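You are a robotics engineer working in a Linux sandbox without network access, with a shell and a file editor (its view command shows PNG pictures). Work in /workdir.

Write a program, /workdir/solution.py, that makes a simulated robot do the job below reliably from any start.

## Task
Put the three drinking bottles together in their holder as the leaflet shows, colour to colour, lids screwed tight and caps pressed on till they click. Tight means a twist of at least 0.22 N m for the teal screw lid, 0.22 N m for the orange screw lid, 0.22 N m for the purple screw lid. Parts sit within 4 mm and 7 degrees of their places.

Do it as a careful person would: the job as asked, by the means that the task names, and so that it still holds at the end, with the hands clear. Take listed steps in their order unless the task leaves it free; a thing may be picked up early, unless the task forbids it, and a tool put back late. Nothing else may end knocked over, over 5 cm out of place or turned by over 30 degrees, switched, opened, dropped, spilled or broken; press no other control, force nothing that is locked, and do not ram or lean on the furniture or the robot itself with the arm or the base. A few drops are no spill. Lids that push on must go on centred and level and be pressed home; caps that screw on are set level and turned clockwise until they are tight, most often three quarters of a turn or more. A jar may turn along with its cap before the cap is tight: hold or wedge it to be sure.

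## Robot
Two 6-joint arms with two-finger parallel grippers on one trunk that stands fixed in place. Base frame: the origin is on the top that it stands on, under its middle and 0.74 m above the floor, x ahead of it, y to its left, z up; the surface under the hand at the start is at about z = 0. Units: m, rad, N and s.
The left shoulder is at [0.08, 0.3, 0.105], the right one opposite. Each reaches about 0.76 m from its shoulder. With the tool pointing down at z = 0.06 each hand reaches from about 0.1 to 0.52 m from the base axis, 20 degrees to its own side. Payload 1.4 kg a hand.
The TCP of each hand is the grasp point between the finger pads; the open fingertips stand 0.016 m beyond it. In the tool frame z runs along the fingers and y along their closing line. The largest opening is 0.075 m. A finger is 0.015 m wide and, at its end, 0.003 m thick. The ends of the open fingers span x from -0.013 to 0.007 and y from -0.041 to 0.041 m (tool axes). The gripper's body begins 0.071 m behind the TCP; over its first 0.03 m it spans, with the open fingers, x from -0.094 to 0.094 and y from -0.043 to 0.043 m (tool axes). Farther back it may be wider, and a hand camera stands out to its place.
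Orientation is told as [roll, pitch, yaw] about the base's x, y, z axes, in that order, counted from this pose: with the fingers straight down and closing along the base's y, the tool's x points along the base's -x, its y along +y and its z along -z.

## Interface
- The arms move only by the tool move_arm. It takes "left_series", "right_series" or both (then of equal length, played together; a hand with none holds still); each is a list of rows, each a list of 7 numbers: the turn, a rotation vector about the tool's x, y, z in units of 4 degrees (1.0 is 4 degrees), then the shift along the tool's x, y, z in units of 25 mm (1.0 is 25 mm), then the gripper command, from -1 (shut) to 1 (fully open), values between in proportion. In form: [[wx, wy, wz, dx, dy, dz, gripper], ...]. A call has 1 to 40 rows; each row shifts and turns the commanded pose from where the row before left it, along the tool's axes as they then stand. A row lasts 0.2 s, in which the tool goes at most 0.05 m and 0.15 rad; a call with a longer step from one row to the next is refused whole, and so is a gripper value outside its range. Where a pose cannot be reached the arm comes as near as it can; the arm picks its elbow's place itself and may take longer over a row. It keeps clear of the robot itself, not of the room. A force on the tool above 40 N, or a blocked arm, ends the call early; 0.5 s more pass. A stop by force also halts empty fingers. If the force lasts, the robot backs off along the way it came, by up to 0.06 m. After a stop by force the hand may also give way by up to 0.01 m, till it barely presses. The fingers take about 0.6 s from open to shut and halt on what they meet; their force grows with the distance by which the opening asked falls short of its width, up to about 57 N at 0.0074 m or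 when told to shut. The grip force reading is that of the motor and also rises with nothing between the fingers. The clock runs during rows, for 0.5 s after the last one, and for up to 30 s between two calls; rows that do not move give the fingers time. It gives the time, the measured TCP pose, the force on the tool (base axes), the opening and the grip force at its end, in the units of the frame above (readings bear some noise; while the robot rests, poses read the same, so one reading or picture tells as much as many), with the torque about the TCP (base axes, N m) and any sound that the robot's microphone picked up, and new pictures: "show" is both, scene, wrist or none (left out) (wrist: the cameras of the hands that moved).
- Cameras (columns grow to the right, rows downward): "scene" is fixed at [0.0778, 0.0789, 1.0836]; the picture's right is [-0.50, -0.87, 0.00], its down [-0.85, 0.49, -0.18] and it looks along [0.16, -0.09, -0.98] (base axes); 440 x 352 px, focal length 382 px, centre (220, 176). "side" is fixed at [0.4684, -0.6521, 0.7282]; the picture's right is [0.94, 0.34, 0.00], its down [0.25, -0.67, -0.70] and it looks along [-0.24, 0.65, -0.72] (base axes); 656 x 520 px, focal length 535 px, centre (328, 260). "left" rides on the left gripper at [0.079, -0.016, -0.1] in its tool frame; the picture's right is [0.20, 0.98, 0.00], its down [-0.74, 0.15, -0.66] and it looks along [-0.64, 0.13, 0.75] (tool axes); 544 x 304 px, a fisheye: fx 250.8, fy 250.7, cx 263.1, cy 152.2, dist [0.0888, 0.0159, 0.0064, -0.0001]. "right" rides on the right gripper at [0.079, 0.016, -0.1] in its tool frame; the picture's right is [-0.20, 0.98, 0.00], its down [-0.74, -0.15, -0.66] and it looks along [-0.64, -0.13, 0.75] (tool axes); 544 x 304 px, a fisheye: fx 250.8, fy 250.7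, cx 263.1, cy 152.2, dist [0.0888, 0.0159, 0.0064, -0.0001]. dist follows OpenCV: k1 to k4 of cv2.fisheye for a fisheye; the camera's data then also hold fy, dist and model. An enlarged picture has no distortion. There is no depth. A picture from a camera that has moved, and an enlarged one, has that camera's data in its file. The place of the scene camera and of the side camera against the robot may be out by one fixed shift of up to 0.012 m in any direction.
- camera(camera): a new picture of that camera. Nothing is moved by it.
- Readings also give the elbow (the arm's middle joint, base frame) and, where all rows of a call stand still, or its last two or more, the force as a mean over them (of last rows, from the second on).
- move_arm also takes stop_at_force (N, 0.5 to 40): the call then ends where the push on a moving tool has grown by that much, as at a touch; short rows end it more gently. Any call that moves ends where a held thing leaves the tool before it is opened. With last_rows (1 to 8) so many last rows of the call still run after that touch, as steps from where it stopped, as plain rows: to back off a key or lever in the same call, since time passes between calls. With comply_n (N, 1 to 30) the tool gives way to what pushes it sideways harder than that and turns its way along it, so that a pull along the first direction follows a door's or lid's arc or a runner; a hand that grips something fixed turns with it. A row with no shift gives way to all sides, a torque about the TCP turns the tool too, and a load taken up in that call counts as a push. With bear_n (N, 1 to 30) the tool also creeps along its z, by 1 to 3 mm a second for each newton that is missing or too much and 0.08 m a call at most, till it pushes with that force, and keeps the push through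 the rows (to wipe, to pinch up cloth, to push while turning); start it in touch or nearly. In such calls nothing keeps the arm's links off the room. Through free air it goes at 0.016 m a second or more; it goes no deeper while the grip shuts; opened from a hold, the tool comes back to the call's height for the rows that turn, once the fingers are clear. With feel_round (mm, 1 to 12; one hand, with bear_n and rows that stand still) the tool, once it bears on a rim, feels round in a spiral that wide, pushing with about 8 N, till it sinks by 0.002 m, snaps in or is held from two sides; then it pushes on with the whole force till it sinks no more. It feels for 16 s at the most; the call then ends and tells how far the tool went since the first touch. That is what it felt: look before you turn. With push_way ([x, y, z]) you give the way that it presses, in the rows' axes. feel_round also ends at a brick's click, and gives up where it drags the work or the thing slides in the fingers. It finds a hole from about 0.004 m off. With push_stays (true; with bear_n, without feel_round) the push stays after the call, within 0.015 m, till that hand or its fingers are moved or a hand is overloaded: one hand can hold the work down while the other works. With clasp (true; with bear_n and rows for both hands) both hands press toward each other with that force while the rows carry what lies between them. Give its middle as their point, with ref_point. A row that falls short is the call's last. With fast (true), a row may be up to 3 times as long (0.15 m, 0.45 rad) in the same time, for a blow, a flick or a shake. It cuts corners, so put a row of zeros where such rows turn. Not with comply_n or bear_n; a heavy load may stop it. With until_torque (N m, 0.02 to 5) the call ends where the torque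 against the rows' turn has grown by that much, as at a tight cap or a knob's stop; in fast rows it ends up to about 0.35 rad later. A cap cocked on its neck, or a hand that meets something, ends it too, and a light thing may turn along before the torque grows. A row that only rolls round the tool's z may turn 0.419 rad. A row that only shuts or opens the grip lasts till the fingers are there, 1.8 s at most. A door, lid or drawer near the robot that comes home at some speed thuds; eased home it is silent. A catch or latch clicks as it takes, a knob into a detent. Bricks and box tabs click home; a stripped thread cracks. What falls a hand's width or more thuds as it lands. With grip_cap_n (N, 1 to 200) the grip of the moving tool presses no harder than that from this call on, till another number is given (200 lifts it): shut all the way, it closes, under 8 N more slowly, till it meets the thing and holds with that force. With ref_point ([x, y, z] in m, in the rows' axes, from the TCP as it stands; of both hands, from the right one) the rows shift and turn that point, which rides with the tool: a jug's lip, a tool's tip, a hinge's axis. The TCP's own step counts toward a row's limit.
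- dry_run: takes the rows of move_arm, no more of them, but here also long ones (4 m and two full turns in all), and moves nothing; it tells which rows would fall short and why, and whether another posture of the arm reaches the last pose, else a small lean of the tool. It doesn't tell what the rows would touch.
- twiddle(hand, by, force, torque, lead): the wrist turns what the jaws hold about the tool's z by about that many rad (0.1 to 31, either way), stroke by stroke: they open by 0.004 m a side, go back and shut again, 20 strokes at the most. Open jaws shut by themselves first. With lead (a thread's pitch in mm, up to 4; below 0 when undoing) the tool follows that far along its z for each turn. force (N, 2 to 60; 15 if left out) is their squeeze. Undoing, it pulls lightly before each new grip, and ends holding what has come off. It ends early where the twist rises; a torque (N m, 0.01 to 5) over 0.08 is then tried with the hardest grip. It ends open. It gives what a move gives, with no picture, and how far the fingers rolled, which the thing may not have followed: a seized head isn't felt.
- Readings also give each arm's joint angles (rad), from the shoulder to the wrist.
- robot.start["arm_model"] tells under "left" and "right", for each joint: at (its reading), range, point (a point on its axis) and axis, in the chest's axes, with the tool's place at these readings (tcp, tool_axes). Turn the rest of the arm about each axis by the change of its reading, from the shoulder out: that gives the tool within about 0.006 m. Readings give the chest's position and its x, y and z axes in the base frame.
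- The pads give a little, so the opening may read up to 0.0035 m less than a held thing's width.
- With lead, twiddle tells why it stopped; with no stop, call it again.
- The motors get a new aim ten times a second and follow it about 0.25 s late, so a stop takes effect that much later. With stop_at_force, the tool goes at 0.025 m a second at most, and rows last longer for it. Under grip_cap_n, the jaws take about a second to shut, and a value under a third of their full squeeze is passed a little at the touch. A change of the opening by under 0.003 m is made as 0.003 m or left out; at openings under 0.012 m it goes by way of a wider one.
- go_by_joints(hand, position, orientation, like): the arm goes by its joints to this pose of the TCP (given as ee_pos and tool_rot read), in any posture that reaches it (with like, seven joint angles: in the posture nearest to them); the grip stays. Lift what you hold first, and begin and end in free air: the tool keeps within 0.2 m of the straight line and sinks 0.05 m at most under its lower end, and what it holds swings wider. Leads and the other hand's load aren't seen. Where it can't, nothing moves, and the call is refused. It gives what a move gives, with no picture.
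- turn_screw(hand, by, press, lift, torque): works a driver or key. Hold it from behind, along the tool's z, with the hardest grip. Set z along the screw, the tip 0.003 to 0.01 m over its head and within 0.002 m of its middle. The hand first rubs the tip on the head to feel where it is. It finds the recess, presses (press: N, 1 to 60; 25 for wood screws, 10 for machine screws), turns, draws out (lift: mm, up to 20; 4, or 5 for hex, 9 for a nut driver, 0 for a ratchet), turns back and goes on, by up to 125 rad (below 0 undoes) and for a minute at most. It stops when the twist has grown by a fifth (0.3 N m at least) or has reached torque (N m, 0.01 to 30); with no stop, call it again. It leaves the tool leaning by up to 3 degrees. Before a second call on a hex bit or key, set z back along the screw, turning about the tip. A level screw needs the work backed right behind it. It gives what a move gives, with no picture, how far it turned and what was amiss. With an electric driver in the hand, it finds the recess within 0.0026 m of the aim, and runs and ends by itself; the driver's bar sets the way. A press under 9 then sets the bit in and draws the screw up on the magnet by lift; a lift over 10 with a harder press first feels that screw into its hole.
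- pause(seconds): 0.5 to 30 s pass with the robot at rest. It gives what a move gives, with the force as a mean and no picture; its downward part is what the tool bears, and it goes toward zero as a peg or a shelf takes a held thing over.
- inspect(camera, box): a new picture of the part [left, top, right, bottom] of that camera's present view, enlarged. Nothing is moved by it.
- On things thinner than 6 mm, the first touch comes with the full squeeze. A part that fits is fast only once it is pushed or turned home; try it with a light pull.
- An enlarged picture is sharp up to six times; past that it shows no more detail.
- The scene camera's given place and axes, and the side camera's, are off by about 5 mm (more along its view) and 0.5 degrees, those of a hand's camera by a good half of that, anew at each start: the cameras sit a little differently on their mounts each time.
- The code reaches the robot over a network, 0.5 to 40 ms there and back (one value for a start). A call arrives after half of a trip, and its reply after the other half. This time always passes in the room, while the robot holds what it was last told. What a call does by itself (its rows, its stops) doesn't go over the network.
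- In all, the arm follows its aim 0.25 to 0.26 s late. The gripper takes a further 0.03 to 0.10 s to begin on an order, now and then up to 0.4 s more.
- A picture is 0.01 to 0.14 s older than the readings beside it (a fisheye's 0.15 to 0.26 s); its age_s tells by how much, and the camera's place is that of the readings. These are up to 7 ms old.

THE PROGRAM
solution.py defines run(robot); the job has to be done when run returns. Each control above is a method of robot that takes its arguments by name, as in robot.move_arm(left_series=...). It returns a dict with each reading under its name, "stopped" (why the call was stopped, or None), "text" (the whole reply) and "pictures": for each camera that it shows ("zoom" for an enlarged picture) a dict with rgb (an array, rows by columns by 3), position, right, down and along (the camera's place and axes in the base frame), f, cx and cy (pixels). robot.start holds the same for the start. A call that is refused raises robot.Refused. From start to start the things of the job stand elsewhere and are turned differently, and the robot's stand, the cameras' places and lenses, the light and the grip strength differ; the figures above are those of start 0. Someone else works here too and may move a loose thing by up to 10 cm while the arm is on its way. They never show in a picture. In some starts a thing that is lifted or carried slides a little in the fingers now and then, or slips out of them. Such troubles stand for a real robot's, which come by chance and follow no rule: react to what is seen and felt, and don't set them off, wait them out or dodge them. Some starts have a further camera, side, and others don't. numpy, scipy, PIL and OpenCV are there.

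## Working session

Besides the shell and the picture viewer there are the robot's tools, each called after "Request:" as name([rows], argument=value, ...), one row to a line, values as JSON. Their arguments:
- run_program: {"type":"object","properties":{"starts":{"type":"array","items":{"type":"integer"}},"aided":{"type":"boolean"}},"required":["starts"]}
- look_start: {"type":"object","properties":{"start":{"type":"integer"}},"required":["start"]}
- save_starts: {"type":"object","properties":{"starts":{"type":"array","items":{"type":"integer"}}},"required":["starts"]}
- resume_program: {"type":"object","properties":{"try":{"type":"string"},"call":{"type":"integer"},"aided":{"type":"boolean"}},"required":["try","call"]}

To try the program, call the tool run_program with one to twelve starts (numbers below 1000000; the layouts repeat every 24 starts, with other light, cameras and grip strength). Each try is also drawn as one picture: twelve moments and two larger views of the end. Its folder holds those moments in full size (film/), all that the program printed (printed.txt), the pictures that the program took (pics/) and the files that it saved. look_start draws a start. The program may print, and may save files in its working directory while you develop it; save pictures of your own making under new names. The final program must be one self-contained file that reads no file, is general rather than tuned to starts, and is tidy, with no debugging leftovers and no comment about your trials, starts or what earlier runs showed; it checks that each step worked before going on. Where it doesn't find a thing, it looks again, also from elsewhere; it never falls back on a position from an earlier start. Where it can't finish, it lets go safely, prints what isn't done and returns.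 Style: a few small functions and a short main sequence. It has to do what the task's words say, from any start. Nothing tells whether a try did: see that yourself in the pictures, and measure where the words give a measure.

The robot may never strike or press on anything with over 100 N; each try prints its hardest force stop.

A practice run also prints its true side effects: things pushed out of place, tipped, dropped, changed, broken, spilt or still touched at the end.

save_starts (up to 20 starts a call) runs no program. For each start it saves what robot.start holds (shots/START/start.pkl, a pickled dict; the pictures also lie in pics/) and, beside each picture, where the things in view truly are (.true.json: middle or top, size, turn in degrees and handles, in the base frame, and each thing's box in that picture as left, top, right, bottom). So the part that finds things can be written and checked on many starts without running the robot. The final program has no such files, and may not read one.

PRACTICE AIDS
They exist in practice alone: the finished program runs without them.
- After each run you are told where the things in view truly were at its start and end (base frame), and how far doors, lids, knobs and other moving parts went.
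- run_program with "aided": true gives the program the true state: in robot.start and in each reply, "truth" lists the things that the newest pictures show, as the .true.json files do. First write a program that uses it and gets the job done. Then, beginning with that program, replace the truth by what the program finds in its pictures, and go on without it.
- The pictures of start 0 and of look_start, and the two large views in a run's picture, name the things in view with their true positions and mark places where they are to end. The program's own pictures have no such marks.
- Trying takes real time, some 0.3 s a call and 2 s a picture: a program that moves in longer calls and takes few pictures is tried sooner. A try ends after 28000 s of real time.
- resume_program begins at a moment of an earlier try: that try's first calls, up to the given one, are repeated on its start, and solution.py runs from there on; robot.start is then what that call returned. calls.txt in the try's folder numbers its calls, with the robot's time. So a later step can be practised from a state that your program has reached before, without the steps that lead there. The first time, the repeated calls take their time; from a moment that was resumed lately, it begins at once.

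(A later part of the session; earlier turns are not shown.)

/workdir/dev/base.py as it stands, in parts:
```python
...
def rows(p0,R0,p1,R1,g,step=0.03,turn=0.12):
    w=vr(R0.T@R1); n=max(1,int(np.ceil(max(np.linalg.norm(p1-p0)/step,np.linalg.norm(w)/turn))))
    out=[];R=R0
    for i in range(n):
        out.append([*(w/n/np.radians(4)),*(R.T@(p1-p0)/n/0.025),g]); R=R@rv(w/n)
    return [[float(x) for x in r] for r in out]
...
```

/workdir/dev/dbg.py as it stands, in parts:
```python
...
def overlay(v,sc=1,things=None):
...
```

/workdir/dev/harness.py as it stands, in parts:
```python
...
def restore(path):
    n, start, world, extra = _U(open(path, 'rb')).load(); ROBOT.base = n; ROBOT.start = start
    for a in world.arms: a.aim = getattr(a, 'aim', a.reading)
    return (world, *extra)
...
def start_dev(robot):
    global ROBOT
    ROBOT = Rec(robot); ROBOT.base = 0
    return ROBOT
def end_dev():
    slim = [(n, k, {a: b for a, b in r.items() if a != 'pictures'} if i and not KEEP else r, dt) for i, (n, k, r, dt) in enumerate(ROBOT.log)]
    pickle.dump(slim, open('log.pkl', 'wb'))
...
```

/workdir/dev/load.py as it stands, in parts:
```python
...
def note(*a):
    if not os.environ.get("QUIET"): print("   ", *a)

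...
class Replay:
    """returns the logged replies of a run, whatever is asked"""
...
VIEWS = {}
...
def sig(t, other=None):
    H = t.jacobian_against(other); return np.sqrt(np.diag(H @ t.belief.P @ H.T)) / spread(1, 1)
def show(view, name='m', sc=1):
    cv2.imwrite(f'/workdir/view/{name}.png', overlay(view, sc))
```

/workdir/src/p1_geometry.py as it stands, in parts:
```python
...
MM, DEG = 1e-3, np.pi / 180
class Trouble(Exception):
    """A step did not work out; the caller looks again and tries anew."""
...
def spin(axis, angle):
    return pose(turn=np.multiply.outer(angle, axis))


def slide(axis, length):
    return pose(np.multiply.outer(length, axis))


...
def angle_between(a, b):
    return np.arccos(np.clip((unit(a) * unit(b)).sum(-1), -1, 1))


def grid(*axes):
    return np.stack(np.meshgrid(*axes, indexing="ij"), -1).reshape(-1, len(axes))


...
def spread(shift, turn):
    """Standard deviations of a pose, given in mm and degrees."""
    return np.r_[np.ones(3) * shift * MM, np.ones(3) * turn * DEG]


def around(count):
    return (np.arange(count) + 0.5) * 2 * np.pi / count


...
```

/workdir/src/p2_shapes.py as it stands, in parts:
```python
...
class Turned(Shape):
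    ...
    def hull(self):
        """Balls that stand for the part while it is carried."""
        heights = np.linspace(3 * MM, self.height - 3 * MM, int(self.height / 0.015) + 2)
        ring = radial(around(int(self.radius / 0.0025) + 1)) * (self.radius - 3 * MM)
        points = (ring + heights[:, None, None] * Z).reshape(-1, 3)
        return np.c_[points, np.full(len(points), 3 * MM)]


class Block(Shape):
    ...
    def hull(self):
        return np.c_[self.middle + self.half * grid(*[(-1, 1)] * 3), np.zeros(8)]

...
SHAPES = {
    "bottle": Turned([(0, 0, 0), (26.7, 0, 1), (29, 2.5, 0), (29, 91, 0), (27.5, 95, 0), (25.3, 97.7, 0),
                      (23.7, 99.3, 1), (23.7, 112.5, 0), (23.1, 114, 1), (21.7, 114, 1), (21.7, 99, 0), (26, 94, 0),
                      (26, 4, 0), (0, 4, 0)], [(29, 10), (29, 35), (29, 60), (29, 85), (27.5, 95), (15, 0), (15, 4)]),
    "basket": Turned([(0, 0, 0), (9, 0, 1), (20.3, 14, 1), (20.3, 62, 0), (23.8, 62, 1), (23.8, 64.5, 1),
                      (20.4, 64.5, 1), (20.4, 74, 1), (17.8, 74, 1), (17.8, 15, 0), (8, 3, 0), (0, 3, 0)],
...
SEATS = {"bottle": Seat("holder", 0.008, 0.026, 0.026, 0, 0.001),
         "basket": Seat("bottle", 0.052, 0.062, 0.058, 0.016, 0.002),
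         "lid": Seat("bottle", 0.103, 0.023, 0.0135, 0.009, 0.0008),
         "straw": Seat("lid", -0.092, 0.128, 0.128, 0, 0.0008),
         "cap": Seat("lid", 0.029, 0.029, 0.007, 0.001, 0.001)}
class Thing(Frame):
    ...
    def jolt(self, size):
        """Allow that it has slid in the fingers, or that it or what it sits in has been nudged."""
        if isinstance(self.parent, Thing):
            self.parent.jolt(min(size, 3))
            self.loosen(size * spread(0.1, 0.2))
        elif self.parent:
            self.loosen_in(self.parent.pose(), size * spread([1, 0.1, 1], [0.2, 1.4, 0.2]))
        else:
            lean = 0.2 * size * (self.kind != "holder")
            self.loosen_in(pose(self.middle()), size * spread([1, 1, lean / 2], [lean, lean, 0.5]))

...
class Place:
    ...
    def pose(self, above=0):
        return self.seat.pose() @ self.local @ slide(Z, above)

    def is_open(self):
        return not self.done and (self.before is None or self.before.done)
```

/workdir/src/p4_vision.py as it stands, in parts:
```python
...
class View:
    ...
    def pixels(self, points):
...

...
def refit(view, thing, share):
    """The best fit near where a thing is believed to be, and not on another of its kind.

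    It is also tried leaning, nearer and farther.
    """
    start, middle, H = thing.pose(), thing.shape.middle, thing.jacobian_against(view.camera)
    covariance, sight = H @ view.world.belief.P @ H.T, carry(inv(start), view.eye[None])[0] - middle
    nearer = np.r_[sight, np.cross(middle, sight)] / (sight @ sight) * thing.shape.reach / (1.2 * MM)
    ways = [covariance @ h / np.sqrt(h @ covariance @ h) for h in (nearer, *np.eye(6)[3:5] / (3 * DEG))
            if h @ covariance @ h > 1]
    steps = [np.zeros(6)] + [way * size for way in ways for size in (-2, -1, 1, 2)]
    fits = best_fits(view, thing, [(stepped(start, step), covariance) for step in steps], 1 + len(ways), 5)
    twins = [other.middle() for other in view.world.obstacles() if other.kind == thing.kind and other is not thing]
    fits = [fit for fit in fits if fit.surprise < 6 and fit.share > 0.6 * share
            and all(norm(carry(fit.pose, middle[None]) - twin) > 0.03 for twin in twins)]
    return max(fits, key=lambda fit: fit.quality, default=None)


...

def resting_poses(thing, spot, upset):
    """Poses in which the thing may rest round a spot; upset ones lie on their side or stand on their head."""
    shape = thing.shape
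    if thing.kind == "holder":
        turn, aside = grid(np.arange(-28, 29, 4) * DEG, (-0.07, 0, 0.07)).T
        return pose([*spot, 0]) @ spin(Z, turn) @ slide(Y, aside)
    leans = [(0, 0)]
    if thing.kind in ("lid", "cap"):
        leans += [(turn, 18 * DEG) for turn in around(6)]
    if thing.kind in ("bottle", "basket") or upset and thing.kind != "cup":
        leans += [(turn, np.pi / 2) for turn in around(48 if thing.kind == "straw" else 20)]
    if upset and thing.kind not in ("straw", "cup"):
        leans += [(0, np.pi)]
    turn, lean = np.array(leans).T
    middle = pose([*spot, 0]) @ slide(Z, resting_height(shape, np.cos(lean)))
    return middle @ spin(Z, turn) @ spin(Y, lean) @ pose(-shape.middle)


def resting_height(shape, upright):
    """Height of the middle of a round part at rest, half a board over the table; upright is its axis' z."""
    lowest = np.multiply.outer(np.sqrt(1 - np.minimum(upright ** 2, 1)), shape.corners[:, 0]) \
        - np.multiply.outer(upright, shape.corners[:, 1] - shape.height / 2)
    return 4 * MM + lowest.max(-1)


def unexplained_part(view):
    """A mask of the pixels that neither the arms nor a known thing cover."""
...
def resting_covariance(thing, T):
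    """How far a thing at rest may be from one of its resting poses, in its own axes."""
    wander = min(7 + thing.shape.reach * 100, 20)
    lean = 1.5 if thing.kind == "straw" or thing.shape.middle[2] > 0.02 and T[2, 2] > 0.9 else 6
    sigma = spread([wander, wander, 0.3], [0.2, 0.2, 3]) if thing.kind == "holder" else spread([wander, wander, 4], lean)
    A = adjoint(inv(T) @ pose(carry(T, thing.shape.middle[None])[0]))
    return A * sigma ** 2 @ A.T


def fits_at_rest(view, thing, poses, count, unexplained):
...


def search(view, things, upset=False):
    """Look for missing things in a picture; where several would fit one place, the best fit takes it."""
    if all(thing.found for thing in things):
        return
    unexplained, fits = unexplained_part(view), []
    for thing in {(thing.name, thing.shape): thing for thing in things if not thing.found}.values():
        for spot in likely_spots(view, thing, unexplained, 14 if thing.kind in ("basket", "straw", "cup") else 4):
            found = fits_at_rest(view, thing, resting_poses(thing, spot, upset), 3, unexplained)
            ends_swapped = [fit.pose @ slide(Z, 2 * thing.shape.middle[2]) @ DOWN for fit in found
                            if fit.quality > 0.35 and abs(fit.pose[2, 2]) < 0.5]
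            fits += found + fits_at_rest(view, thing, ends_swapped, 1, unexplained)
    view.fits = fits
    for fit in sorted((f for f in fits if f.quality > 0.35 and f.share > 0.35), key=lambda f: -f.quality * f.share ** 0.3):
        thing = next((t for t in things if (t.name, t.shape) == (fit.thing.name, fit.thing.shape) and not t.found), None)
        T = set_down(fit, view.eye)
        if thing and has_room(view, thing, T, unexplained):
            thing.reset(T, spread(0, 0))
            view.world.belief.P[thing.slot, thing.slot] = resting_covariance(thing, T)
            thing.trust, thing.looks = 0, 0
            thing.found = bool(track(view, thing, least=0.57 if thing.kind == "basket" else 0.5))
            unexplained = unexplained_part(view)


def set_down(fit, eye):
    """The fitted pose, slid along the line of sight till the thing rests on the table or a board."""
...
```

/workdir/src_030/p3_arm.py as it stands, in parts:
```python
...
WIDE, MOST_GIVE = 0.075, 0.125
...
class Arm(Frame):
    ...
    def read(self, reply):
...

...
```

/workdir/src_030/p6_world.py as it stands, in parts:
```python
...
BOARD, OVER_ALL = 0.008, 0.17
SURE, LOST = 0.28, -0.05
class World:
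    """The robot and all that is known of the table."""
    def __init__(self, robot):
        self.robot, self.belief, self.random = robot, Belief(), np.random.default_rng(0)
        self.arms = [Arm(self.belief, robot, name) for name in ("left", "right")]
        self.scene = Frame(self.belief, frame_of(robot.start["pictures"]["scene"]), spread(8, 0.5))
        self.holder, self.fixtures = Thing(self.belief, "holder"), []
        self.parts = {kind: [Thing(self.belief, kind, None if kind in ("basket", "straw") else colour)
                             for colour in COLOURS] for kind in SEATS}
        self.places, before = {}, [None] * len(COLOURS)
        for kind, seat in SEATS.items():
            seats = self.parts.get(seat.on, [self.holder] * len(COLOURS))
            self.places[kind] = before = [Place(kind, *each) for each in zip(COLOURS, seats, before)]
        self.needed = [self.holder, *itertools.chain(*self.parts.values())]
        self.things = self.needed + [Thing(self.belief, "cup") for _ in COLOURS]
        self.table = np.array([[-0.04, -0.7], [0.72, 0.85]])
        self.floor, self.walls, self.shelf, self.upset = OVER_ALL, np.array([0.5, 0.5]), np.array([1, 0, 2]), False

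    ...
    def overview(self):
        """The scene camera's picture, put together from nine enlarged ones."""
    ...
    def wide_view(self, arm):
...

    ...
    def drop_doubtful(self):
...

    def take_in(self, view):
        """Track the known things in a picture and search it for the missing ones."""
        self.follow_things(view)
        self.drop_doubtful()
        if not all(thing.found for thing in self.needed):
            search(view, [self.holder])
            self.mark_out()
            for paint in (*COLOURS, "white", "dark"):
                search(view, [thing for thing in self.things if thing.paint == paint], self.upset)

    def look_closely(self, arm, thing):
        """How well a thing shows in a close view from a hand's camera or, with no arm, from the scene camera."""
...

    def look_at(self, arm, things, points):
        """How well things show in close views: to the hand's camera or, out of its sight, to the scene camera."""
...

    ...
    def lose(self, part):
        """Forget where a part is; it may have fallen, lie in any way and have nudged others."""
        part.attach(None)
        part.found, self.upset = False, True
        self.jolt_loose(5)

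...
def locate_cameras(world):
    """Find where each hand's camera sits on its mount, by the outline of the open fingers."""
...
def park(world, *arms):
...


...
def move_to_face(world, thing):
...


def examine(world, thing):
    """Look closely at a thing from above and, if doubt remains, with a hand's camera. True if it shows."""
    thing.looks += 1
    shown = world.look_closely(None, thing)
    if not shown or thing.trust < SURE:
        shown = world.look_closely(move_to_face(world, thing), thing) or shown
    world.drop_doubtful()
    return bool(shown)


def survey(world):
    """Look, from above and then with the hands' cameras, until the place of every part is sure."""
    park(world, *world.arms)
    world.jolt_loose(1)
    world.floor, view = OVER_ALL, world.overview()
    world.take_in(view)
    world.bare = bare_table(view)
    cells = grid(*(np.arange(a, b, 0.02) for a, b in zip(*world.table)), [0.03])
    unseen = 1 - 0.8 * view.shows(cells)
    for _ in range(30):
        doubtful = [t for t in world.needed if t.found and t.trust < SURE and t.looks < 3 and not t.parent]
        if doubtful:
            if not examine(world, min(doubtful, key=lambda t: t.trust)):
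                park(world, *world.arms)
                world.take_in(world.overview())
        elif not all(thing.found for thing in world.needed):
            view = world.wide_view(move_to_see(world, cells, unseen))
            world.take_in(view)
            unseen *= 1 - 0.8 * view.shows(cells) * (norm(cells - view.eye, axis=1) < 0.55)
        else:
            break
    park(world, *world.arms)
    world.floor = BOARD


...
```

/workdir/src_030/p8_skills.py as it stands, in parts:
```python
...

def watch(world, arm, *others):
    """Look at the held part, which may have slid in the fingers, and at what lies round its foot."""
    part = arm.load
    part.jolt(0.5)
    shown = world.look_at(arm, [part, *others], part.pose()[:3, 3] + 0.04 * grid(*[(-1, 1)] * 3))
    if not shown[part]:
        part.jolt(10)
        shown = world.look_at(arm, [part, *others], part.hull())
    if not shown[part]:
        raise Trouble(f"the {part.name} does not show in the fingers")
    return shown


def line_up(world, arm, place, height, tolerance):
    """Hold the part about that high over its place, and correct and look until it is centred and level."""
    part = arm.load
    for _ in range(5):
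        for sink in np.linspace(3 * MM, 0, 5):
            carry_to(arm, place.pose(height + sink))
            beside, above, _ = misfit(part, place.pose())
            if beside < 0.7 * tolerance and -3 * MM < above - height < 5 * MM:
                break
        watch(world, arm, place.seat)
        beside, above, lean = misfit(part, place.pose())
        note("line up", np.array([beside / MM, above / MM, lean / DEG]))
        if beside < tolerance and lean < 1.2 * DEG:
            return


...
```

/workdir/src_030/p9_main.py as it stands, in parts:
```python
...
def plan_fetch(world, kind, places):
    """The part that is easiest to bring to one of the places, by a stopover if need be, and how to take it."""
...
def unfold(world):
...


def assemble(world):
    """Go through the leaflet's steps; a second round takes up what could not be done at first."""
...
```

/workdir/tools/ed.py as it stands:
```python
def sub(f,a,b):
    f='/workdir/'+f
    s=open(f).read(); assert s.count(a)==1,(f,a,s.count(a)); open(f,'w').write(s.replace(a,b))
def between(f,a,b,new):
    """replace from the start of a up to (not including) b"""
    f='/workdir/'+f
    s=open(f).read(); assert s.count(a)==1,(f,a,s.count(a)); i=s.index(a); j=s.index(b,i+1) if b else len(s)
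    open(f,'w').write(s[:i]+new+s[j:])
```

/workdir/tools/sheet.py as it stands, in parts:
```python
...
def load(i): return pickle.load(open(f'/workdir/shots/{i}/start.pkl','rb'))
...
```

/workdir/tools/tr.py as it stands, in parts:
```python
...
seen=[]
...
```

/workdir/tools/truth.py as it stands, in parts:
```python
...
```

```bash
cd /workdir; awk -F'[][]' '$2>=232 && $2<=275' runs/030_start30/notes.txt | cut -c1-200 | grep -v "move " | head -30; python tools/tr.py 030_start30 "basket" 230 275 | cut -c1-120; echo;  awk -F'[][]' '$2>=305 && $2<=375' runs/030_start28/notes.txt | cut -c1-200 | head -70; python tools/tr.py 030_start28 "basket" 300 375 | cut -c1-120
```

```text
[233]   see hand H:hid oB:69 pB:68 tL:82 pL:82 S:71 S:77 S:65
[234]   see scene H:76 pB:47 oL:87
[234] confirm purple bottle True [1.7024 0.0911 0.4445] [('teal drinking bottle', [0.35, -0.006, 0.065], -102.0, 0), ('orange drinking bottle', [0.35, -0.092, 0.065], -169.0, 0), ('purple drinking bot
[235] checkpoint basket_235
[244]   see scene H:80 tB:58 oB:69 pB:48 K:91 K:94 K:83 tL:68 oL:68 pL:70 tC:76 oC:74 pC:70 U:67 U:68 U:52
[244] plan basket 0.23258182644828995 right [ 0.2784  0.8201 -0.5     0.      0.      0.066 ] [ 0.0129 -0.0006  0.9999  0.19    0.1819  0.003 ]
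[247]   see hand K:79 K!:14 U:67
[248]   see scene K:99 K:none
[249]   see hand K:64 K:64 U:66 U:58 U:62
[249] TROUBLE the basket or a thing beside it does not show where it was
[259] checkpoint basket_259
[270]   see scene H:79 tB:59 oB:70 pB:48 K:91 K:95 K!:13 tL:67 oL:69 pL:71 tC:76 oC:74 pC:72 U:67 U:68 U:53
[271]   see scene K:99 K:89
[271] plan basket 0.22474091616726188 left [ 0.7201 -0.4811 -0.5     0.      0.      0.066 ] [0.0155 0.0048 0.9999 0.3497 0.1185 0.0074]
[274]   see hand K:100 U:51
[275]   see scene H:76 tB:65 K:92 U:52 U:37
230 white fruit basket [0.261, 0.268, 0.045] tilt 0 yaw -114.0
230 white fruit basket [0.191, 0.18, 0.037] tilt 0 yaw 79.0
230 white fruit basket [0.351, 0.118, 0.045] tilt 0 yaw -71.0
246 white fruit basket [0.179, 0.276, 0.022] tilt 86 yaw 19.0

[305]   see scene H:68 oB:77 K:54
[305] confirm basket True [0.7099 0.3487 0.1055] [('white fruit basket', [0.35, 0.195, 0.097], 104.0, 0), ('white fruit basket', [0.351, 0.107, 0.097], 1.0, 0), ('white fruit basket', [0.255, 0.214, 0
[305] checkpoint basket_305
[306]   move left 14 err [-2.1 -1.2  1.3] [ 0.2 -0.4  0.6] F [2.0, -0.2, -0.9] T [0.03, -0.02, 0.06] w 0.0616  
[315]   see scene H:76 tB:80 oB:78 pB:66 K:54 K:54 K:82 tL:68 oL:68 pL:65 S:65 S:67 S:72 tC:73 oC:70 pC:82 U:65 U:63 U:64
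[315] plan basket 6.740508456918832 left [-0.8188 -0.5471 -0.1736  0.0091 -0.0012  0.0672] [ 0.0608 -0.995   0.0798  0.2525  0.2508  0.0192]
[317]   move left 24 err [-2.5 -2.5 -2. ] [-0.3  0.3 -0.5] F [1.1, -0.4, 0.8] T [0.06, 0.06, -0.03] w 0.0616  
[318]   see hand H:55 K:81
[319]   see scene H:63 K:79 U:68
[320]   move left 2 err [-0.6 -0.3  1.2] [ 0.1 -0.3  0.2] F [0.9, -2.9, 0.8] T [0.01, -0.01, -0.01] w 0.0616  
[321]   see hand H:51 K:86
[322]   see scene H:62 K:79 U:68
[323]   move left 2 err [0.4 0.2 2.7] [-0.2 -0.2  0.1] F [-1.0, -0.6, 0.5] T [0.01, 0.0, 0.01] w 0.0616  
[324]   move left 1 err [ 0.4  0.4 -0.5] [ 0.2  0.2 -0.4] F [-0.8, -2.1, 2.9] T [0.03, 0.06, 0.01] w 0.0616  
[325] width 0.0436 50.6
[326]   move left 3 err [-0.8  0.7 -3.9] [0.1 0.1 0. ] F [0.4, -0.4, -1.5] T [-0.03, 0.0, 0.02] w 0.0436  
[327]   move left 14 err [-0.4  0.2 -0.1] [ 0.3  0.1 -0. ] F [-1.7, 0.4, -1.0] T [0.02, 0.0, -0.01] w 0.0436  
[328]   see hand pB:hid K!:27
[329]   see scene pB:hid K:37 oL:65
[330]   see hand pB:hid K!:27
[331]   see scene pB:hid K:54 oL:65
[331] TROUBLE the basket does not show in the fingers
[332] checkpoint basket_332
[333]   move left 21 err [ 0.  -0.2 -3.1] [-0.9  0.   0.3] F [1.0, -0.9, -1.4] T [0.01, 0.0, 0.05] w 0.0436  
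[342]   see scene H:75 tB:81 oB:78 pB:66 K:55 K:54 tL:69 oL:68 pL:65 S:66 S:67 S:71 tC:74 oC:70 pC:82 U:65 U:63 U:63
[343]   move left 23 err [-0.3  0.9 -1.5] [ 0.6  0.1 -0. ] F [0.5, 0.0, -0.1] T [0.01, 0.03, 0.01] w 0.0436  
[344]   see hand pB:hid K:79 S:49 S:64
[345]   see scene H:57 pB:77 K:55 oL:66
[346]   move left 2 err [-2.  -2.1  0.2] [ 0.1  0.3 -0.2] F [0.1, 1.5, 0.7] T [-0.01, 0.03, -0.02] w 0.0436  
[347]   move left 1 err [ 0.3 -0.6 -0.2] [-0.  -0.   0.2] F [0.3, -1.0, 0.7] T [-0.03, 0.04, 0.05] w 0.0436  
[348]   see hand pB:60 K:82 S:66
[349]   see scene H:65 pB:75 K:56 oL:65
[349] line up [ 2.2108 64.6324  0.4388]
[350]   move left 1 err [ 0.4  0.2 -0.1] [ 0.  -0.2 -0. ] F [-0.9, 0.7, 0.4] T [-0.05, 0.02, 0.03] w 0.0436  
[351]   see hand pB:61 K:87 S:69
[352]   see scene H:67 pB:78 K:55 oL:65
[352] line up [ 0.6966 64.8185  0.1594]
[353]   move left 1 err [0.3 0.9 0.3] [-0.1  0.  -0.1] F [-0.4, 0.0, 1.0] T [0.04, 0.03, 0.03] w 0.0436  
[354]   move left 1 err [0.4 0.1 0.1] [ 0.1 -0.2  0.1] F [1.6, -0.6, 0.9] T [0.03, 0.04, 0.01] w 0.0436  
[355]   move left 1 err [ 0.3  1.  -0.3] [-0.   0.1  0. ] F [-1.2, -1.4, 3.1] T [0.08, -0.01, 0.02] w 0.0436  
[356]   move left 1 err [-0.2 -0.6  0.3] [-0.1  0.1 -0.2] F [1.1, 0.6, 1.0] T [0.03, 0.03, -0.02] w 0.0436  
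[357]   move left 1 err [ 0.2 -0.1  0.6] [ 0.  -0.1  0. ] F [-0.7, 0.6, 0.5] T [0.01, 0.0, -0.04] w 0.0436  
[358]   move left 1 err [-0.4 -0.3  0.1] [ 0.1 -0.1 -0. ] F [0.7, -0.5, 1.6] T [-0.02, 0.08, -0.03] w 0.0436  
[359]   see hand pB:58 K:96
[360]   see scene H:65 pB:74 K:93 oL:64
[360] trial [ 1.5495 47.4582  0.5741] [('white fruit basket', [0.35, 0.195, 0.097], 104.0, 0), ('white fruit basket', [0.351, 0.107, 0.097], 1.0, 0), ('white fruit basket', [0.351, 0.022, 0.145], -37.
[361]   move left 1 err [0.5 0.4 0. ] [ 0.2  0.2 -0. ] F [-0.4, -0.6, -0.3] T [0.02, 0.0, 0.03] w 0.0436  
[362]   move left 1 err [-0.1 -0.2 -0.4] [-0.2  0.1  0.1] F [1.3, -0.6, 2.7] T [0.11, 0.04, -0.02] w 0.0436  
[363]   move left 1 err [-0.2 -0.2 -1.4] [-0.1  0.1  0. ] F [-0.6, -0.3, 0.7] T [0.04, 0.03, 0.02] w 0.0436  
[364]   move left 1 err [-0.7  0.5  0.6] [ 0.2  0.  -0.1] F [0.2, 0.4, 1.1] T [0.01, 0.05, -0.04] w 0.0436  
[365]   move left 1 err [0.2 0.2 0.2] [ 0.2 -0.   0.1] F [-1.6, 1.2, -0.5] T [0.0, 0.03, 0.01] w 0.0436  
[366]   move left 1 err [ 0.4 -0.1 -0.8] [-0.1 -0.1  0.1] F [3.0, -1.2, 1.9] T [-0.01, 0.15, -0.04] w 0.0436  
[367]   move left 1 err [1.1 1.  0.2] [-0.3 -0.1  0.1] F [-2.7, 0.4, -0.1] T [-0.04, 0.01, 0.05] w 0.0436 push 
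[368]   move left 1 err [ 0.   0.1 -0. ] [-0. -0. -0.] F [-2.4, 0.0, 0.8] T [-0.01, 0.03, 0.07] w 0.0436 push 
[370]   move left 3 err [ 0.8 -2.4  2.5] [-0.4 -0.5 -0.1] F [3.1, -0.9, 2.0] T [-0.01, 0.04, 0.0] w 0.0616  
[371]   see hand oB:74 pB:71 K:57
[372]   see scene H:60 oB:81 pB:66 K:50 K:54 oL:65
[372] confirm basket True [ 0.4541 -0.2519  0.216 ] [('white fruit basket', [0.35, 0.195, 0.097], 104.0, 0), ('white fruit basket', [0.351, 0.107, 0.097], 1.0, 0), ('white fruit basket', [0.35, 0.021,
[373]   move left 23 err [ 2.9  2.8 -1.3] [-0.   0.1  0. ] F [0.3, -0.7, -1.1] T [0.03, -0.03, 0.02] w 0.0616  
[373] checkpoint lid_373
[374]   move left 1 err [-0.9  0.5  0.1] [0.1 0.2 0.1] F [2.2, 0.1, -0.7] T [0.0, -0.03, 0.05] w 0.0616  
300 white fruit basket [0.351, 0.194, 0.108] tilt 0 yaw 104.0
300 white fruit basket [0.351, 0.107, 0.097] tilt 0 yaw 1.0
300 white fruit basket [0.255, 0.214, 0.021] tilt 86 yaw 1.0
302 white fruit basket [0.35, 0.195, 0.097] tilt 0 yaw 104.0
325 white fruit basket [0.258, 0.218, 0.024] tilt 80 yaw 11.0
326 white fruit basket [0.256, 0.219, 0.08] tilt 80 yaw 12.0
327 white fruit basket [0.344, 0.017, 0.185] tilt 14 yaw -1.0
333 white fruit basket [0.099, 0.444, 0.231] tilt 46 yaw 117.0
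343 white fruit basket [0.351, 0.022, 0.184] tilt 2 yaw -37.0
346 white fruit basket [0.348, 0.019, 0.162] tilt 1 yaw -37.0
350 white fruit basket [0.351, 0.021, 0.162] tilt 1 yaw -37.0
353 white fruit basket [0.35, 0.022, 0.159] tilt 0 yaw -37.0
354 white fruit basket [0.351, 0.022, 0.156] tilt 1 yaw -37.0
355 white fruit basket [0.351, 0.022, 0.153] tilt 1 yaw -37.0
356 white fruit basket [0.351, 0.021, 0.15] tilt 1 yaw -37.0
358 white fruit basket [0.351, 0.022, 0.145] tilt 1 yaw -37.0
361 white fruit basket [0.351, 0.021, 0.139] tilt 0 yaw -37.0
362 white fruit basket [0.35, 0.02, 0.133] tilt 0 yaw -37.0
363 white fruit basket [0.35, 0.02, 0.126] tilt 0 yaw -37.0
364 white fruit basket [0.35, 0.021, 0.122] tilt 0 yaw -37.0
365 white fruit basket [0.35, 0.021, 0.119] tilt 0 yaw -37.0
366 white fruit basket [0.35, 0.02, 0.115] tilt 0 yaw -37.0
367 white fruit basket [0.35, 0.02, 0.108] tilt 0 yaw -37.0
369 white fruit basket [0.35, 0.021, 0.097] tilt 0 yaw -37.0
```

```bash
cd /workdir; grep -B2 -h "held thing left the tool" runs/0*/notes.txt | grep -v "TROUBLE\|^--" | cut -c1-230; grep -l "held thing left\|slipped out" runs/0*/notes.txt; grep -h "slipped out" runs/0*/notes.txt
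```

```text
[297] width 0.0454 57.8
[298]   move right 4 err [-0.  -1.2 -0.4] [-0.2  0.  -0.5] F [0.5, 0.5, -1.7] T [0.0, -0.01, 0.02] w 0.0454  
[299]   move right 28 err [-71.6 -17.3 -18.2] [21.  35.1 -9.3] F [2.5, -0.6, 1.5] T [-0.01, 0.07, -0.04] w 0.0  ['stopped in row 17 (right hand): the held thing left the tool; the commanded pose is now the measured one']
[859]   move right 2 err [ 0.  -0.1 -0.3] [-0.  -0.1  0.3] F [-1.3, -0.5, 2.1] T [0.03, 0.1, 0.0] w 0.0277  
[860] width 0.0125 50.1
[861]   move right 4 err [-0.4 -0.1 -1. ] [-0.4  0.4 -0. ] F [0.2, -0.8, -1.8] T [-0.04, 0.03, 0.04] w 0.0  ['stopped in row 5 (right hand): the held thing left the tool; the commanded pose is now the measured one']
[33] width 0.0565 59.0
[34]   move left 3 err [-2.  -0.3 -4. ] [-0.3  1.3 -0.1] F [-2.3, -1.1, -3.4] T [0.01, -0.09, 0.01] w 0.0562  
[35]   move left 10 err [ -6.1 127.9  50.3] [-0.5 -9.4 23.3] F [-0.7, -1.0, -1.3] T [-0.01, 0.02, -0.01] w 0.0  ['stopped in row 4 (left hand): the held thing left the tool; the commanded pose is now the measured one']
[101] width 0.0572 53.2
[102]   move left 4 err [-1.  -1.  -7.1] [-0.7  1.4 -0.1] F [-3.1, -0.8, -2.0] T [0.0, -0.02, 0.0] w 0.0572  
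[103]   move left 13 err [-63.6 165.8  85.5] [ -6.  -17.8  34.3] F [0.6, 2.0, 0.8] T [0.02, -0.01, -0.06] w 0.0  ['stopped in row 4 (left hand): the held thing left the tool; the commanded pose is now the measured one']
runs/024_start15/notes.txt
runs/025_start4/notes.txt
runs/030_start42/notes.txt
runs/030_start43/notes.txt
[861] TROUBLE the straw slipped out of the fingers
```

```bash
cd /workdir; export OMP_NUM_THREADS=1 OPENBLAS_NUM_THREADS=1; PYTHONPATH=tools python - <<'E'
from ed import *
sub('src/p2_shapes.py','size * spread([1, 0.1, 1], [0.2, 1.4, 0.2]))','size * spread([1, 0.15, 1], [0.5, 1.4, 0.5]))')
between('src/p8_skills.py','def watch(','def line_up(','''def watch(world, arm, *others):
    """Look at the held part, which may have slid in the fingers, and at what lies round its foot."""
    part = arm.load
    points = part.pose()[:3, 3] + 0.04 * grid(*[(-1, 1)] * 3)
    for jolt in (0.5, 10, 3):
        part.jolt(jolt)
        shown = world.look_at(arm, [part, *others], points)
        if shown[part]:
            return shown
        points = part.hull()
    raise Trouble(f"the {part.name} does not show in the fingers")


''')
between('src/p4_vision.py','def resting_poses(','def resting_height(','''def resting_poses(thing, spot):
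    """Poses in which the thing may rest round a spot; after a mishap it may also lean or stand on its head."""
    shape = thing.shape
    if thing.kind == "holder":
        turn, aside = grid(np.arange(-28, 29, 4) * DEG, (-0.07, 0, 0.07)).T
        return pose([*spot, 0]) @ spin(Z, turn) @ slide(Y, aside)
    leans = {"bottle": (0, 90), "basket": (0, 90), "lid": (0, 18), "cap": (0, 18)}.get(thing.kind, (0,))
    if thing.mishaps:
        leans = (0, 20, 42, 66, 90, 115, 140, 162, 180)
    count = 48 if thing.kind == "straw" else 20
    turn, lean = np.array([(turn, lean) for lean in np.array(leans) * DEG
                           for turn in around(max(1, round(count * np.sin(lean))))]).T
    middle = pose([*spot, 0]) @ slide(Z, resting_height(shape, np.cos(lean)))
    return middle @ spin(Z, turn) @ spin(Y, lean) @ pose(-shape.middle)


''')
sub('src/p4_vision.py','''    lean = 1.5 if thing.kind == "straw" or thing.shape.middle[2] > 0.02 and T[2, 2] > 0.9 else 6
''','''    upright = T[2, 2] > 0.97 and thing.shape.middle[2] > 0.02
    lean = 1.5 if upright or thing.kind == "straw" and abs(T[2, 2]) < 0.1 else 6
''')
sub('src/p4_vision.py','def search(view, things, upset=False):','def search(view, things):')
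sub('src/p4_vision.py','''    for thing in {(thing.name, thing.shape): thing for thing in things if not thing.found}.values():''','''    missing = sorted((thing for thing in things if not thing.found), key=lambda thing: thing.mishaps)
    for thing in {(thing.name, thing.shape): thing for thing in missing}.values():''')
sub('src/p4_vision.py','resting_poses(thing, spot, upset)','resting_poses(thing, spot)')
sub('src/p6_world.py','search(view, [thing for thing in self.things if thing.paint == paint], self.upset)','search(view, [thing for thing in self.things if thing.paint == paint])')
sub('src/p6_world.py','self.floor, self.walls, self.shelf, self.upset = OVER_ALL, np.array([0.5, 0.5]), np.array([1, 0, 2]), False','self.floor, self.walls, self.shelf = OVER_ALL, np.array([0.5, 0.5]), np.array([1, 0, 2])')
sub('src/p6_world.py','part.found, self.upset = False, True','part.found, part.mishaps = False, part.mishaps + 1')
sub('src/p6_world.py','''    for _ in range(30):
        doubtful''','''    for look in range(30):
        for thing in world.needed:
            thing.mishaps += look == 15 and not thing.found
        doubtful''')
E
grep -n "heights = " src/p4_vision.py; grep -n upset src/*.py dev/t_find.py; cat > dev/t_x.py <<'E'
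exec(open('/workdir/dev/load.py').read())
ROBOT=Replay('030_start42'); w,=restore(ROBOT.dir+'/ck_bottle_37.pkl'); ROBOT.base=0; ROBOT.log=ROBOT.L[:38]; ROBOT.until=49
p=w.parts['bottle'][0]; print(p.mishaps); p.mishaps=1; t=time.time()
try: survey(w)
except Stop: pass
print(p.found,p.middle(),np.degrees(np.arccos(p.pose()[2,2])),p.trust,time.time()-t)
w.floor=BOARD
try: plan_fetch(w,'bottle',[pl for pl in w.places['bottle'] if pl.is_open()])
except Trouble as e: print(e)
try: plan_fetch(w,'bottle',[pl for pl in w.places['bottle'][:1] if pl.is_open()])
except Trouble as e: print(e)
E
python dev/t_x.py
```

```text
325:    heights = {"straw": (0.06, 0.08, 0.1, 0.12, 0.14), "bottle": (0.03, 0.06),
dev/t_find.py:22:        w.take_in(v,upset=False);print(run,n,k.get('camera'),'%.1fs'%(time.time()-t0),report(w,T))
0
      move left 13 err [-1.2  1.5 -0.4] [ 0.4 -0.2  0.3] F [0.4, -0.1, -0.2] T [0.08, 0.02, 0.03] w 0.0724  
      move right 1 err [ 0.6 -1.  -1.2] [ 0.1  0.1 -0.1] F [1.3, 0.4, -0.2] T [0.02, -0.01, 0.01] w 0.0749  
      see scene H:85 oB:62 pB:78 K:77 K:58 K:55 tL:72 oL:69 pL:72 S:70 S:69 S:71 tC:76 oC:75 pC:77 U:72 U:72 U:73
      found tB[0.449 0.314 0.061]z-0.80 lost missing
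      see scene tB:62 oB:51 K:70 U!:26 U:48
True [0.4492 0.3141 0.0612] 142.90204007697702 0.3675661959674392 4.922614336013794
    plan orange bottle 0.09350094674947233 left [ 0.2844 -0.19   -0.9397  0.      0.      0.078 ] [-0.2044 -0.0037  0.9789  0.5202  0.2478  0.0045]
    plan teal bottle 5.743797126690937 left [0.7813 0.5221 0.342  0.     0.     0.06  ] [-0.5128  0.3176 -0.7976  0.4784  0.296   0.1066]
```

```bash
cd /workdir; export OMP_NUM_THREADS=1 OPENBLAS_NUM_THREADS=1; cat > dev/t_x.py <<'E'
exec(open('/workdir/dev/load.py').read())
ROBOT=Replay('030_start42'); w,=restore(ROBOT.dir+'/ck_bottle_37.pkl'); ROBOT.base=0; ROBOT.log=ROBOT.L[:38]; ROBOT.until=48
p=w.parts['bottle'][0]; p.mishaps=1; t=time.time()
_s=search
FITS=[]
def search(view,things):
    view.fits=[]; _s(view,things); FITS.extend(view.fits)
try: survey(w)
except Stop: pass
for f in sorted(FITS,key=lambda f:-f.quality)[:12]: print(f.thing.name,round(f.quality,2),round(f.edges,2),round(f.painted,2),f.start[:3,2].round(2),f.pose[:3,2].round(2),f.pose[:3,3].round(3))
o=w.parts['bottle'][1]; print(o.pose()[:3,2:].T,sig(o))
v=VIEWS['last']; c=v.pixels(p.middle()[None])[0].astype(int); im=overlay(v,4)
cv2.imwrite('/workdir/view/m.png',im[max(0,4*c[1]-500):4*c[1]+400,4*c[0]-400:4*c[0]+400])
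E
python dev/t_x.py
```

```text
      move left 13 err [-1.2  1.5 -0.4] [ 0.4 -0.2  0.3] F [0.4, -0.1, -0.2] T [0.08, 0.02, 0.03] w 0.0724  
      move right 1 err [ 0.6 -1.  -1.2] [ 0.1  0.1 -0.1] F [1.3, 0.4, -0.2] T [0.02, -0.01, 0.01] w 0.0749  
      see scene H:85 oB:62 pB:78 K:77 K:58 K:55 tL:72 oL:69 pL:72 S:70 S:69 S:71 tC:76 oC:75 pC:77 U:72 U:72 U:73
      found tB[0.449 0.314 0.061]z-0.80 lost missing
teal bottle 0.6 0.62 0.91 [-0.57  0.3  -0.77] [-0.62  0.35 -0.71] [0.486 0.294 0.103]
teal bottle 0.56 0.57 0.84 [ 0.62 -0.15 -0.77] [ 0.69 -0.14 -0.7 ] [0.419 0.32  0.101]
teal bottle 0.38 0.38 0.9 [-0.34  0.    0.94] [-0.44  0.04  0.9 ] [0.465 0.315 0.016]
teal bottle 0.23 0.58 0.12 [-0.16 -0.99  0.  ] [-0.11 -0.99  0.02] [0.599 0.169 0.033]
teal bottle 0.2 0.39 0.23 [-0.27 -0.15 -0.95] [-0.32 -0.16 -0.93] [0.356 0.15  0.117]
teal bottle 0.2 0.7 0.0 [0.16 0.99 0.  ] [ 0.12  0.99 -0.04] [0.586 0.056 0.035]
teal bottle 0.2 0.48 0.17 [ 0.62 -0.15 -0.77] [ 0.62 -0.13 -0.77] [0.656 0.108 0.106]
teal bottle 0.18 0.39 0.18 [0.31 0.15 0.94] [0.25 0.2  0.95] [0.327 0.132 0.014]
teal bottle 0.17 0.39 0.16 [-0.27  0.15 -0.95] [-0.25  0.14 -0.96] [0.351 0.151 0.122]
teal bottle 0.17 0.51 0.06 [-0.16 -0.99  0.  ] [-0.13 -0.99  0.02] [0.717 0.146 0.032]
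teal bottle 0.16 0.42 0.1 [0.16 0.99 0.  ] [ 0.09  0.99 -0.05] [0.69  0.033 0.035]
teal bottle 0.08 0.26 0.03 [ 0.27 -0.15 -0.95] [ 0.27 -0.18 -0.95] [0.565 0.131 0.12 ]
[[-0.2049  0.0015  0.9788]
 [ 0.5195  0.2475  0.0055]] [2.1166 1.875  4.3101 0.3963 0.4243 2.9581]
```

View /workdir/view/m.png

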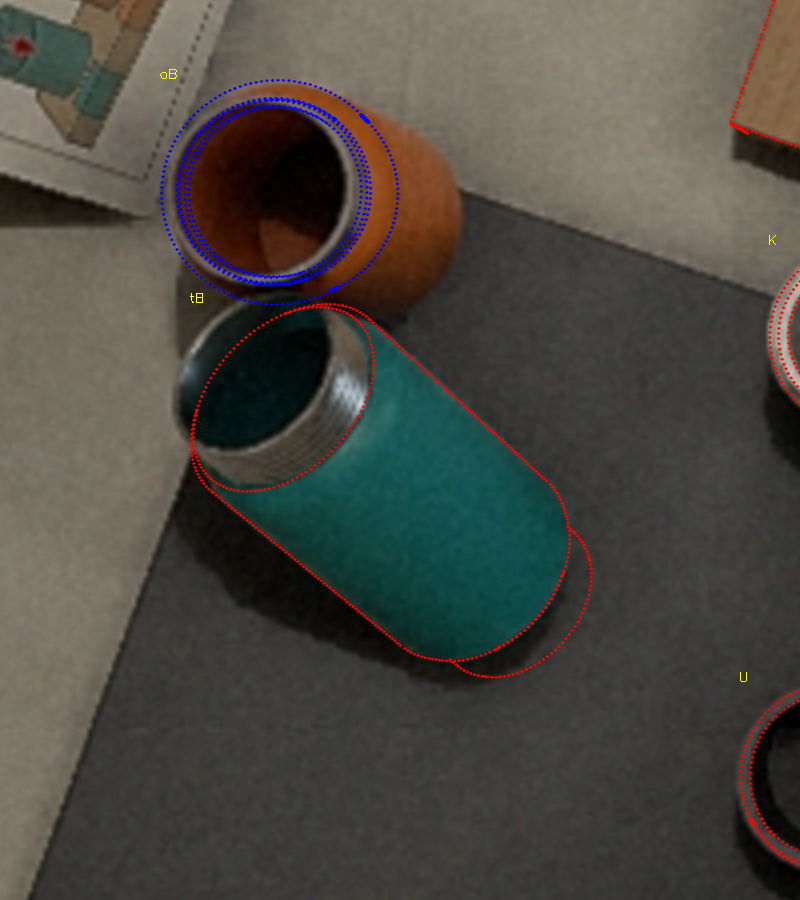

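```bash
cd /workdir; export OMP_NUM_THREADS=1 OPENBLAS_NUM_THREADS=1; PYTHONPATH=tools python - <<'E'
from ed import *
sub('src/p4_vision.py','return max(fits, key=lambda fit: fit.quality, default=None)','return max(fits, key=lambda fit: fit.quality - 0.025 * fit.surprise, default=None)')
sub('src/p4_vision.py','''            found = fits_at_rest(view, thing, resting_poses(thing, spot), 3, unexplained)
''','''            found = fits_at_rest(view, thing, resting_poses(thing, spot), 8 if thing.mishaps else 3, unexplained)
''')
sub('src/p4_vision.py','''                            if fit.quality > 0.35 and abs(fit.pose[2, 2]) < 0.5]
            fits += found + fits_at_rest(view, thing, ends_swapped, 1, unexplained)''','''                            if fit.quality > 0.35 and (thing.mishaps or abs(fit.pose[2, 2]) < 0.5)]
            fits += found + fits_at_rest(view, thing, ends_swapped, 3, unexplained)''')
sub('src/p4_vision.py','''    heights = {"straw": (0.06, 0.08, 0.1, 0.12, 0.14), "bottle": (0.03, 0.06),
               "basket": (0.03, 0.06)}.get(thing.kind, (0.03,))''','''    heights = {"bottle": (0.03, 0.06), "basket": (0.03, 0.06)}.get(thing.kind, (0.03,))
    if thing.kind == "straw":
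        heights = (0.01,) if thing.shape is SHAPES["straw"] else (0.06, 0.08, 0.1, 0.12, 0.14)''')
E
python dev/t_x.py
```

```text
      move left 13 err [-1.2  1.5 -0.4] [ 0.4 -0.2  0.3] F [0.4, -0.1, -0.2] T [0.08, 0.02, 0.03] w 0.0724  
      move right 1 err [ 0.6 -1.  -1.2] [ 0.1  0.1 -0.1] F [1.3, 0.4, -0.2] T [0.02, -0.01, 0.01] w 0.0749  
      see scene H:85 oB:58 pB:78 K:77 K:58 K:55 tL:72 oL:70 pL:72 S:70 S:69 S:71 tC:75 oC:74 pC:77 U:72 U:70 U:74
      found tB[0.459 0.31  0.066]z0.83 lost missing
teal bottle 0.78 0.79 0.97 [ 0.5  -0.44  0.74] [ 0.48 -0.31  0.82] [0.431 0.328 0.019]
teal bottle 0.78 0.79 0.97 [ 0.37 -0.28  0.89] [ 0.47 -0.31  0.83] [0.431 0.327 0.021]
teal bottle 0.65 0.67 0.83 [-0.48  0.31 -0.82] [-0.51  0.32 -0.8 ] [0.477 0.296 0.11 ]
teal bottle 0.6 0.62 0.92 [-0.57  0.3  -0.77] [-0.62  0.35 -0.71] [0.485 0.294 0.103]
teal bottle 0.57 0.58 0.84 [-0.27  0.15 -0.95] [-0.37  0.28 -0.89] [0.478 0.295 0.117]
teal bottle 0.56 0.57 0.84 [ 0.62 -0.15 -0.77] [ 0.69 -0.14 -0.71] [0.419 0.32  0.101]
teal bottle 0.53 0.54 0.84 [ 0.44 -0.03 -0.9 ] [ 0.48 -0.05 -0.87] [0.42  0.317 0.115]
teal bottle 0.48 0.49 0.82 [ 0.89 -0.16 -0.42] [ 0.88 -0.28 -0.39] [0.42  0.324 0.072]
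teal bottle 0.47 0.49 0.86 [-0.78  0.45 -0.42] [-0.74  0.41 -0.53] [0.497 0.289 0.08 ]
teal bottle 0.41 0.42 0.74 [ 0.27  0.15 -0.95] [ 0.38  0.16 -0.91] [0.421 0.316 0.117]
teal bottle 0.38 0.39 0.9 [-0.34  0.    0.94] [-0.44  0.03  0.9 ] [0.465 0.315 0.016]
teal bottle 0.26 0.51 0.29 [ 0.62 -0.15 -0.77] [ 0.63 -0.14 -0.77] [0.651 0.11  0.106]
[[-0.0033 -0.0001  1.    ]
 [ 0.4991  0.2481  0.0058]] [2.3811 1.835  4.3188 0.336  0.4306 2.9581]
```

```bash
cd /workdir; export OMP_NUM_THREADS=1 OPENBLAS_NUM_THREADS=1; cat > dev/stress.py <<'E'
MAX_TROUBLES = 14
DROP = {}
_pick = pick
def pick(world, arm, part, grip):
    _pick(world, arm, part, grip)
    DROP['count', part.kind] = n = DROP.get(('count', part.kind), -1) + 1
    if DROP['plan'].get(part.kind) == n: DROP['armed'] = arm
def run(robot):
    rng = np.random.default_rng(int(robot.start['pictures']['scene']['rgb'].sum()) % 100000)
    DROP['plan'] = {k: int(rng.integers(3)) for k in rng.permutation(list(SEATS))[:3]}
    real = robot.move_arm
    class Wrap:
        start, Refused = robot.start, robot.Refused
        def __getattr__(s, n): return getattr(robot, n)
        def move_arm(s, **k):
            arm = DROP.get('armed'); rows = arm and k.get(arm.name + '_series')
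            if not rows or len(rows) < 6 or not arm.load: return real(**k)
            DROP['armed'] = None
            at = int(rng.integers(0, len(rows) - 4)); rows = rows[:at + 3]
            for r in rows[at:]: r[6] = min(1, 2 * (arm.width + 0.012) / WIDE - 1)
            note('INJECT', arm.load.name, at)
            real(**{arm.name + '_series': rows + [[0] * 6 + [rows[-1][6]]] * 2})
            return dict(real(**{arm.name + '_series': [[0] * 6 + [-1]]}), stopped='the held thing left the tool (injected)')
    rec = start_dev(Wrap())
    note('drops', DROP['plan'])
    try:
        world = World(rec)
        locate_cameras(world)
        unfold(world)
        assemble(world)
    finally:
        end_dev()
E
cat > dev/t_x.py <<'E'
exec(open('/workdir/dev/load.py').read())
ROBOT=Replay('025_start4'); w,=restore(ROBOT.dir+'/ck_straw_863.pkl'); ROBOT.base=0; ROBOT.log=ROBOT.L[:864]
for t in w.needed:
    if not t.found: t.mishaps=1
t=time.time()
try: survey(w)
except Stop: pass
for p in w.parts['straw']: print(p.found,p.parent,p.middle(),p.pose()[:3,2],sig(p).round(1),p.trust)
print(time.time()-t)
w.floor=BOARD
p=w.parts['straw'][0]; p.found=False
try: plan_fetch(w,'straw',[pl for pl in w.places['straw'] if pl.is_open()])
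except Trouble as e: print(e)
E
python dev/t_x.py; cat dev/t_find.py | head -30
```

```text
      move right 14 err [ 2.2 -1.8 -1.4] [-0.2  0.1 -0.1] F [0.9, 0.1, -0.9] T [0.0, 0.0, -0.04] w 0.0279  
      see scene H:83 tB:36 oB:67 pB!:28 tL:62 oL:37 pL:70 S:48 S:65 tC:68 oC:74 pC:76 U:68 U:64 U:67 V:35 V:39
      found S[ 0.474 -0.148  0.07 ]z-0.84 lost missing
      move right 1 err [-0.6  0.   0.3] [ 0.2 -0.   0.4] F [-0.2, -0.2, 1.4] T [0.04, 0.02, 0.01] w 0.0279  
True None [ 0.4542 -0.1828  0.0819] [ 0.014  -0.0168  0.9998] [0.9 1.2 0.7 0.3 0.2 2.4] 0.45
True None [ 0.4738 -0.1478  0.0699] [-0.0737  0.5328 -0.8431] [4.5 0.8 2.5 0.3 1.6 6. ] 0.3240578995009153
True <__main__.Thing object at 0x7f037b977350> [0.3498 0.0215 0.0934] [0.0106 0.0062 0.9999] [1.1 1.4 2.8 0.5 0.4 2.3] 0.45
16.15622591972351
    plan straw 14.060078460625409 right [ 0.6493 -0.7404  0.1736 -0.0075  0.0085  0.058 ] [-0.0737  0.5328 -0.8431  0.4794 -0.1878  0.1332]
import sys,pickle,time,glob;sys.path[:0]=['/workdir/dev','/workdir/tools']
import numpy as np,cv2
np.set_printoptions(precision=3,suppress=True,linewidth=200)
exec(''.join(open(f).read() for f in sorted(glob.glob('/workdir/src/p[1-6]*.py'))))
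from truth import truth
from dbg import *
class Replay:
    def __init__(s,L): s.L=L;s.start=L[0][2];s.i=0
    def nxt(s,**k): s.i+=1;return s.L[s.i][2]
    inspect=camera=nxt
for run in sys.argv[1:]:
    L=pickle.load(open(f'/workdir/runs/{run}/log.pkl','rb'));R=Replay(L);w=World(R);T=truth(int(run.split('start')[1])%24);n=0
    while R.i+1<len(L):
        name,k,r,_=L[R.i+1]
        if name=='move_arm':
            R.i+=1
            for a in w.arms:a.read(r)
            continue
        t0=time.time()
        v=w.overview() if name=='inspect' else w.view_from(w.arms[k['camera']=='right'])
        for t in w.things:t.fit=None
        w.take_in(v,upset=False);print(run,n,k.get('camera'),'%.1fs'%(time.time()-t0),report(w,T))
        cv2.imwrite(f'/workdir/view/f_{run}_{n}.png',overlay(v,1 if name=='inspect' else 2));n+=1
```

```bash
cd /workdir; export OMP_NUM_THREADS=1 OPENBLAS_NUM_THREADS=1; PYTHONPATH=tools python - <<'E'
from ed import *
sub('src/p4_vision.py','''    for fit in sorted((f for f in fits if f.quality > 0.35 and f.share > 0.35), key=lambda f: -f.quality * f.share ** 0.3):
''','''    for fit in sorted((f for f in fits if f.quality > 0.35 and f.share > 0.35), key=likelihood, reverse=True):
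''')
sub('src/p4_vision.py','''            unexplained = unexplained_part(view)


''','''            thing.trust = min(thing.trust, 0.1 if thing.mishaps else 1)
            unexplained = unexplained_part(view)


def likelihood(fit):
    """A fit is likelier the better it matches and the more of it shows; things seldom come to rest leaning."""
    return fit.quality * fit.share ** 0.3 * (1 - 0.15 * np.sin(2 * angle_between(fit.pose[:3, 2], Z)) ** 2)


''')
between('src/p6_world.py','def examine(','def survey(','''def examine(world, thing):
    """Look closely at a thing from above and, if doubt remains, with a hand's camera. Search if it does not show."""
    thing.looks += 1
    far = world.look_closely(None, thing)
    if far and thing.trust >= SURE and not thing.mishaps:
        return
    arm = move_to_face(world, thing)
    near = world.look_closely(arm, thing)
    world.drop_doubtful()
    if thing.mishaps and near == 0:
        thing.found = False
        world.take_in(world.wide_view(arm))
    if not thing.found or not (far or near):
        park(world, *world.arms)
        world.take_in(world.overview())


''')
sub('src/p6_world.py','''            if not examine(world, min(doubtful, key=lambda t: t.trust)):
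                park(world, *world.arms)
                world.take_in(world.overview())
''','''            examine(world, min(doubtful, key=lambda t: t.trust))
''')
E
sed -i 's/^t=time.time()/w.jolt_loose(5); t=time.time()/' dev/t_x.py; python dev/t_x.py
```

```text
      move right 14 err [ 2.2 -1.8 -1.4] [-0.2  0.1 -0.1] F [0.9, 0.1, -0.9] T [0.0, 0.0, -0.04] w 0.0279  
      see scene H:83 tB:36 oB:67 pB!:28 tL:62 oL:37 pL:70 S:71 S:65 tC:69 oC:75 pC:77 U:72 U:67 U:70 V:35 V:38
      found S[ 0.47  -0.121  0.081]z-0.99 lost missing
diverged at 874 move_arm inspect
True None [ 0.4537 -0.1918  0.0831] [0.0088 0.0014 1.    ] [0.8 1.6 2.5 0.6 0.3 3.5] 0.45
True None [ 0.4704 -0.1206  0.0807] [ 0.0169 -0.1657 -0.986 ] [0.8 1.6 4.  0.6 0.3 6. ] 0.1
True <__main__.Thing object at 0x7f5702777350> [0.3498 0.0216 0.0934] [0.0106 0.0061 0.9999] [1.1 1.4 2.8 0.5 0.4 2.3] 0.45
15.214246034622192
    plan straw 14.546012548736876 right [ 0.0566 -0.8642  0.5    -0.0007  0.0099  0.0543] [ 0.0169 -0.1657 -0.986   0.4691 -0.1082  0.1546]
```

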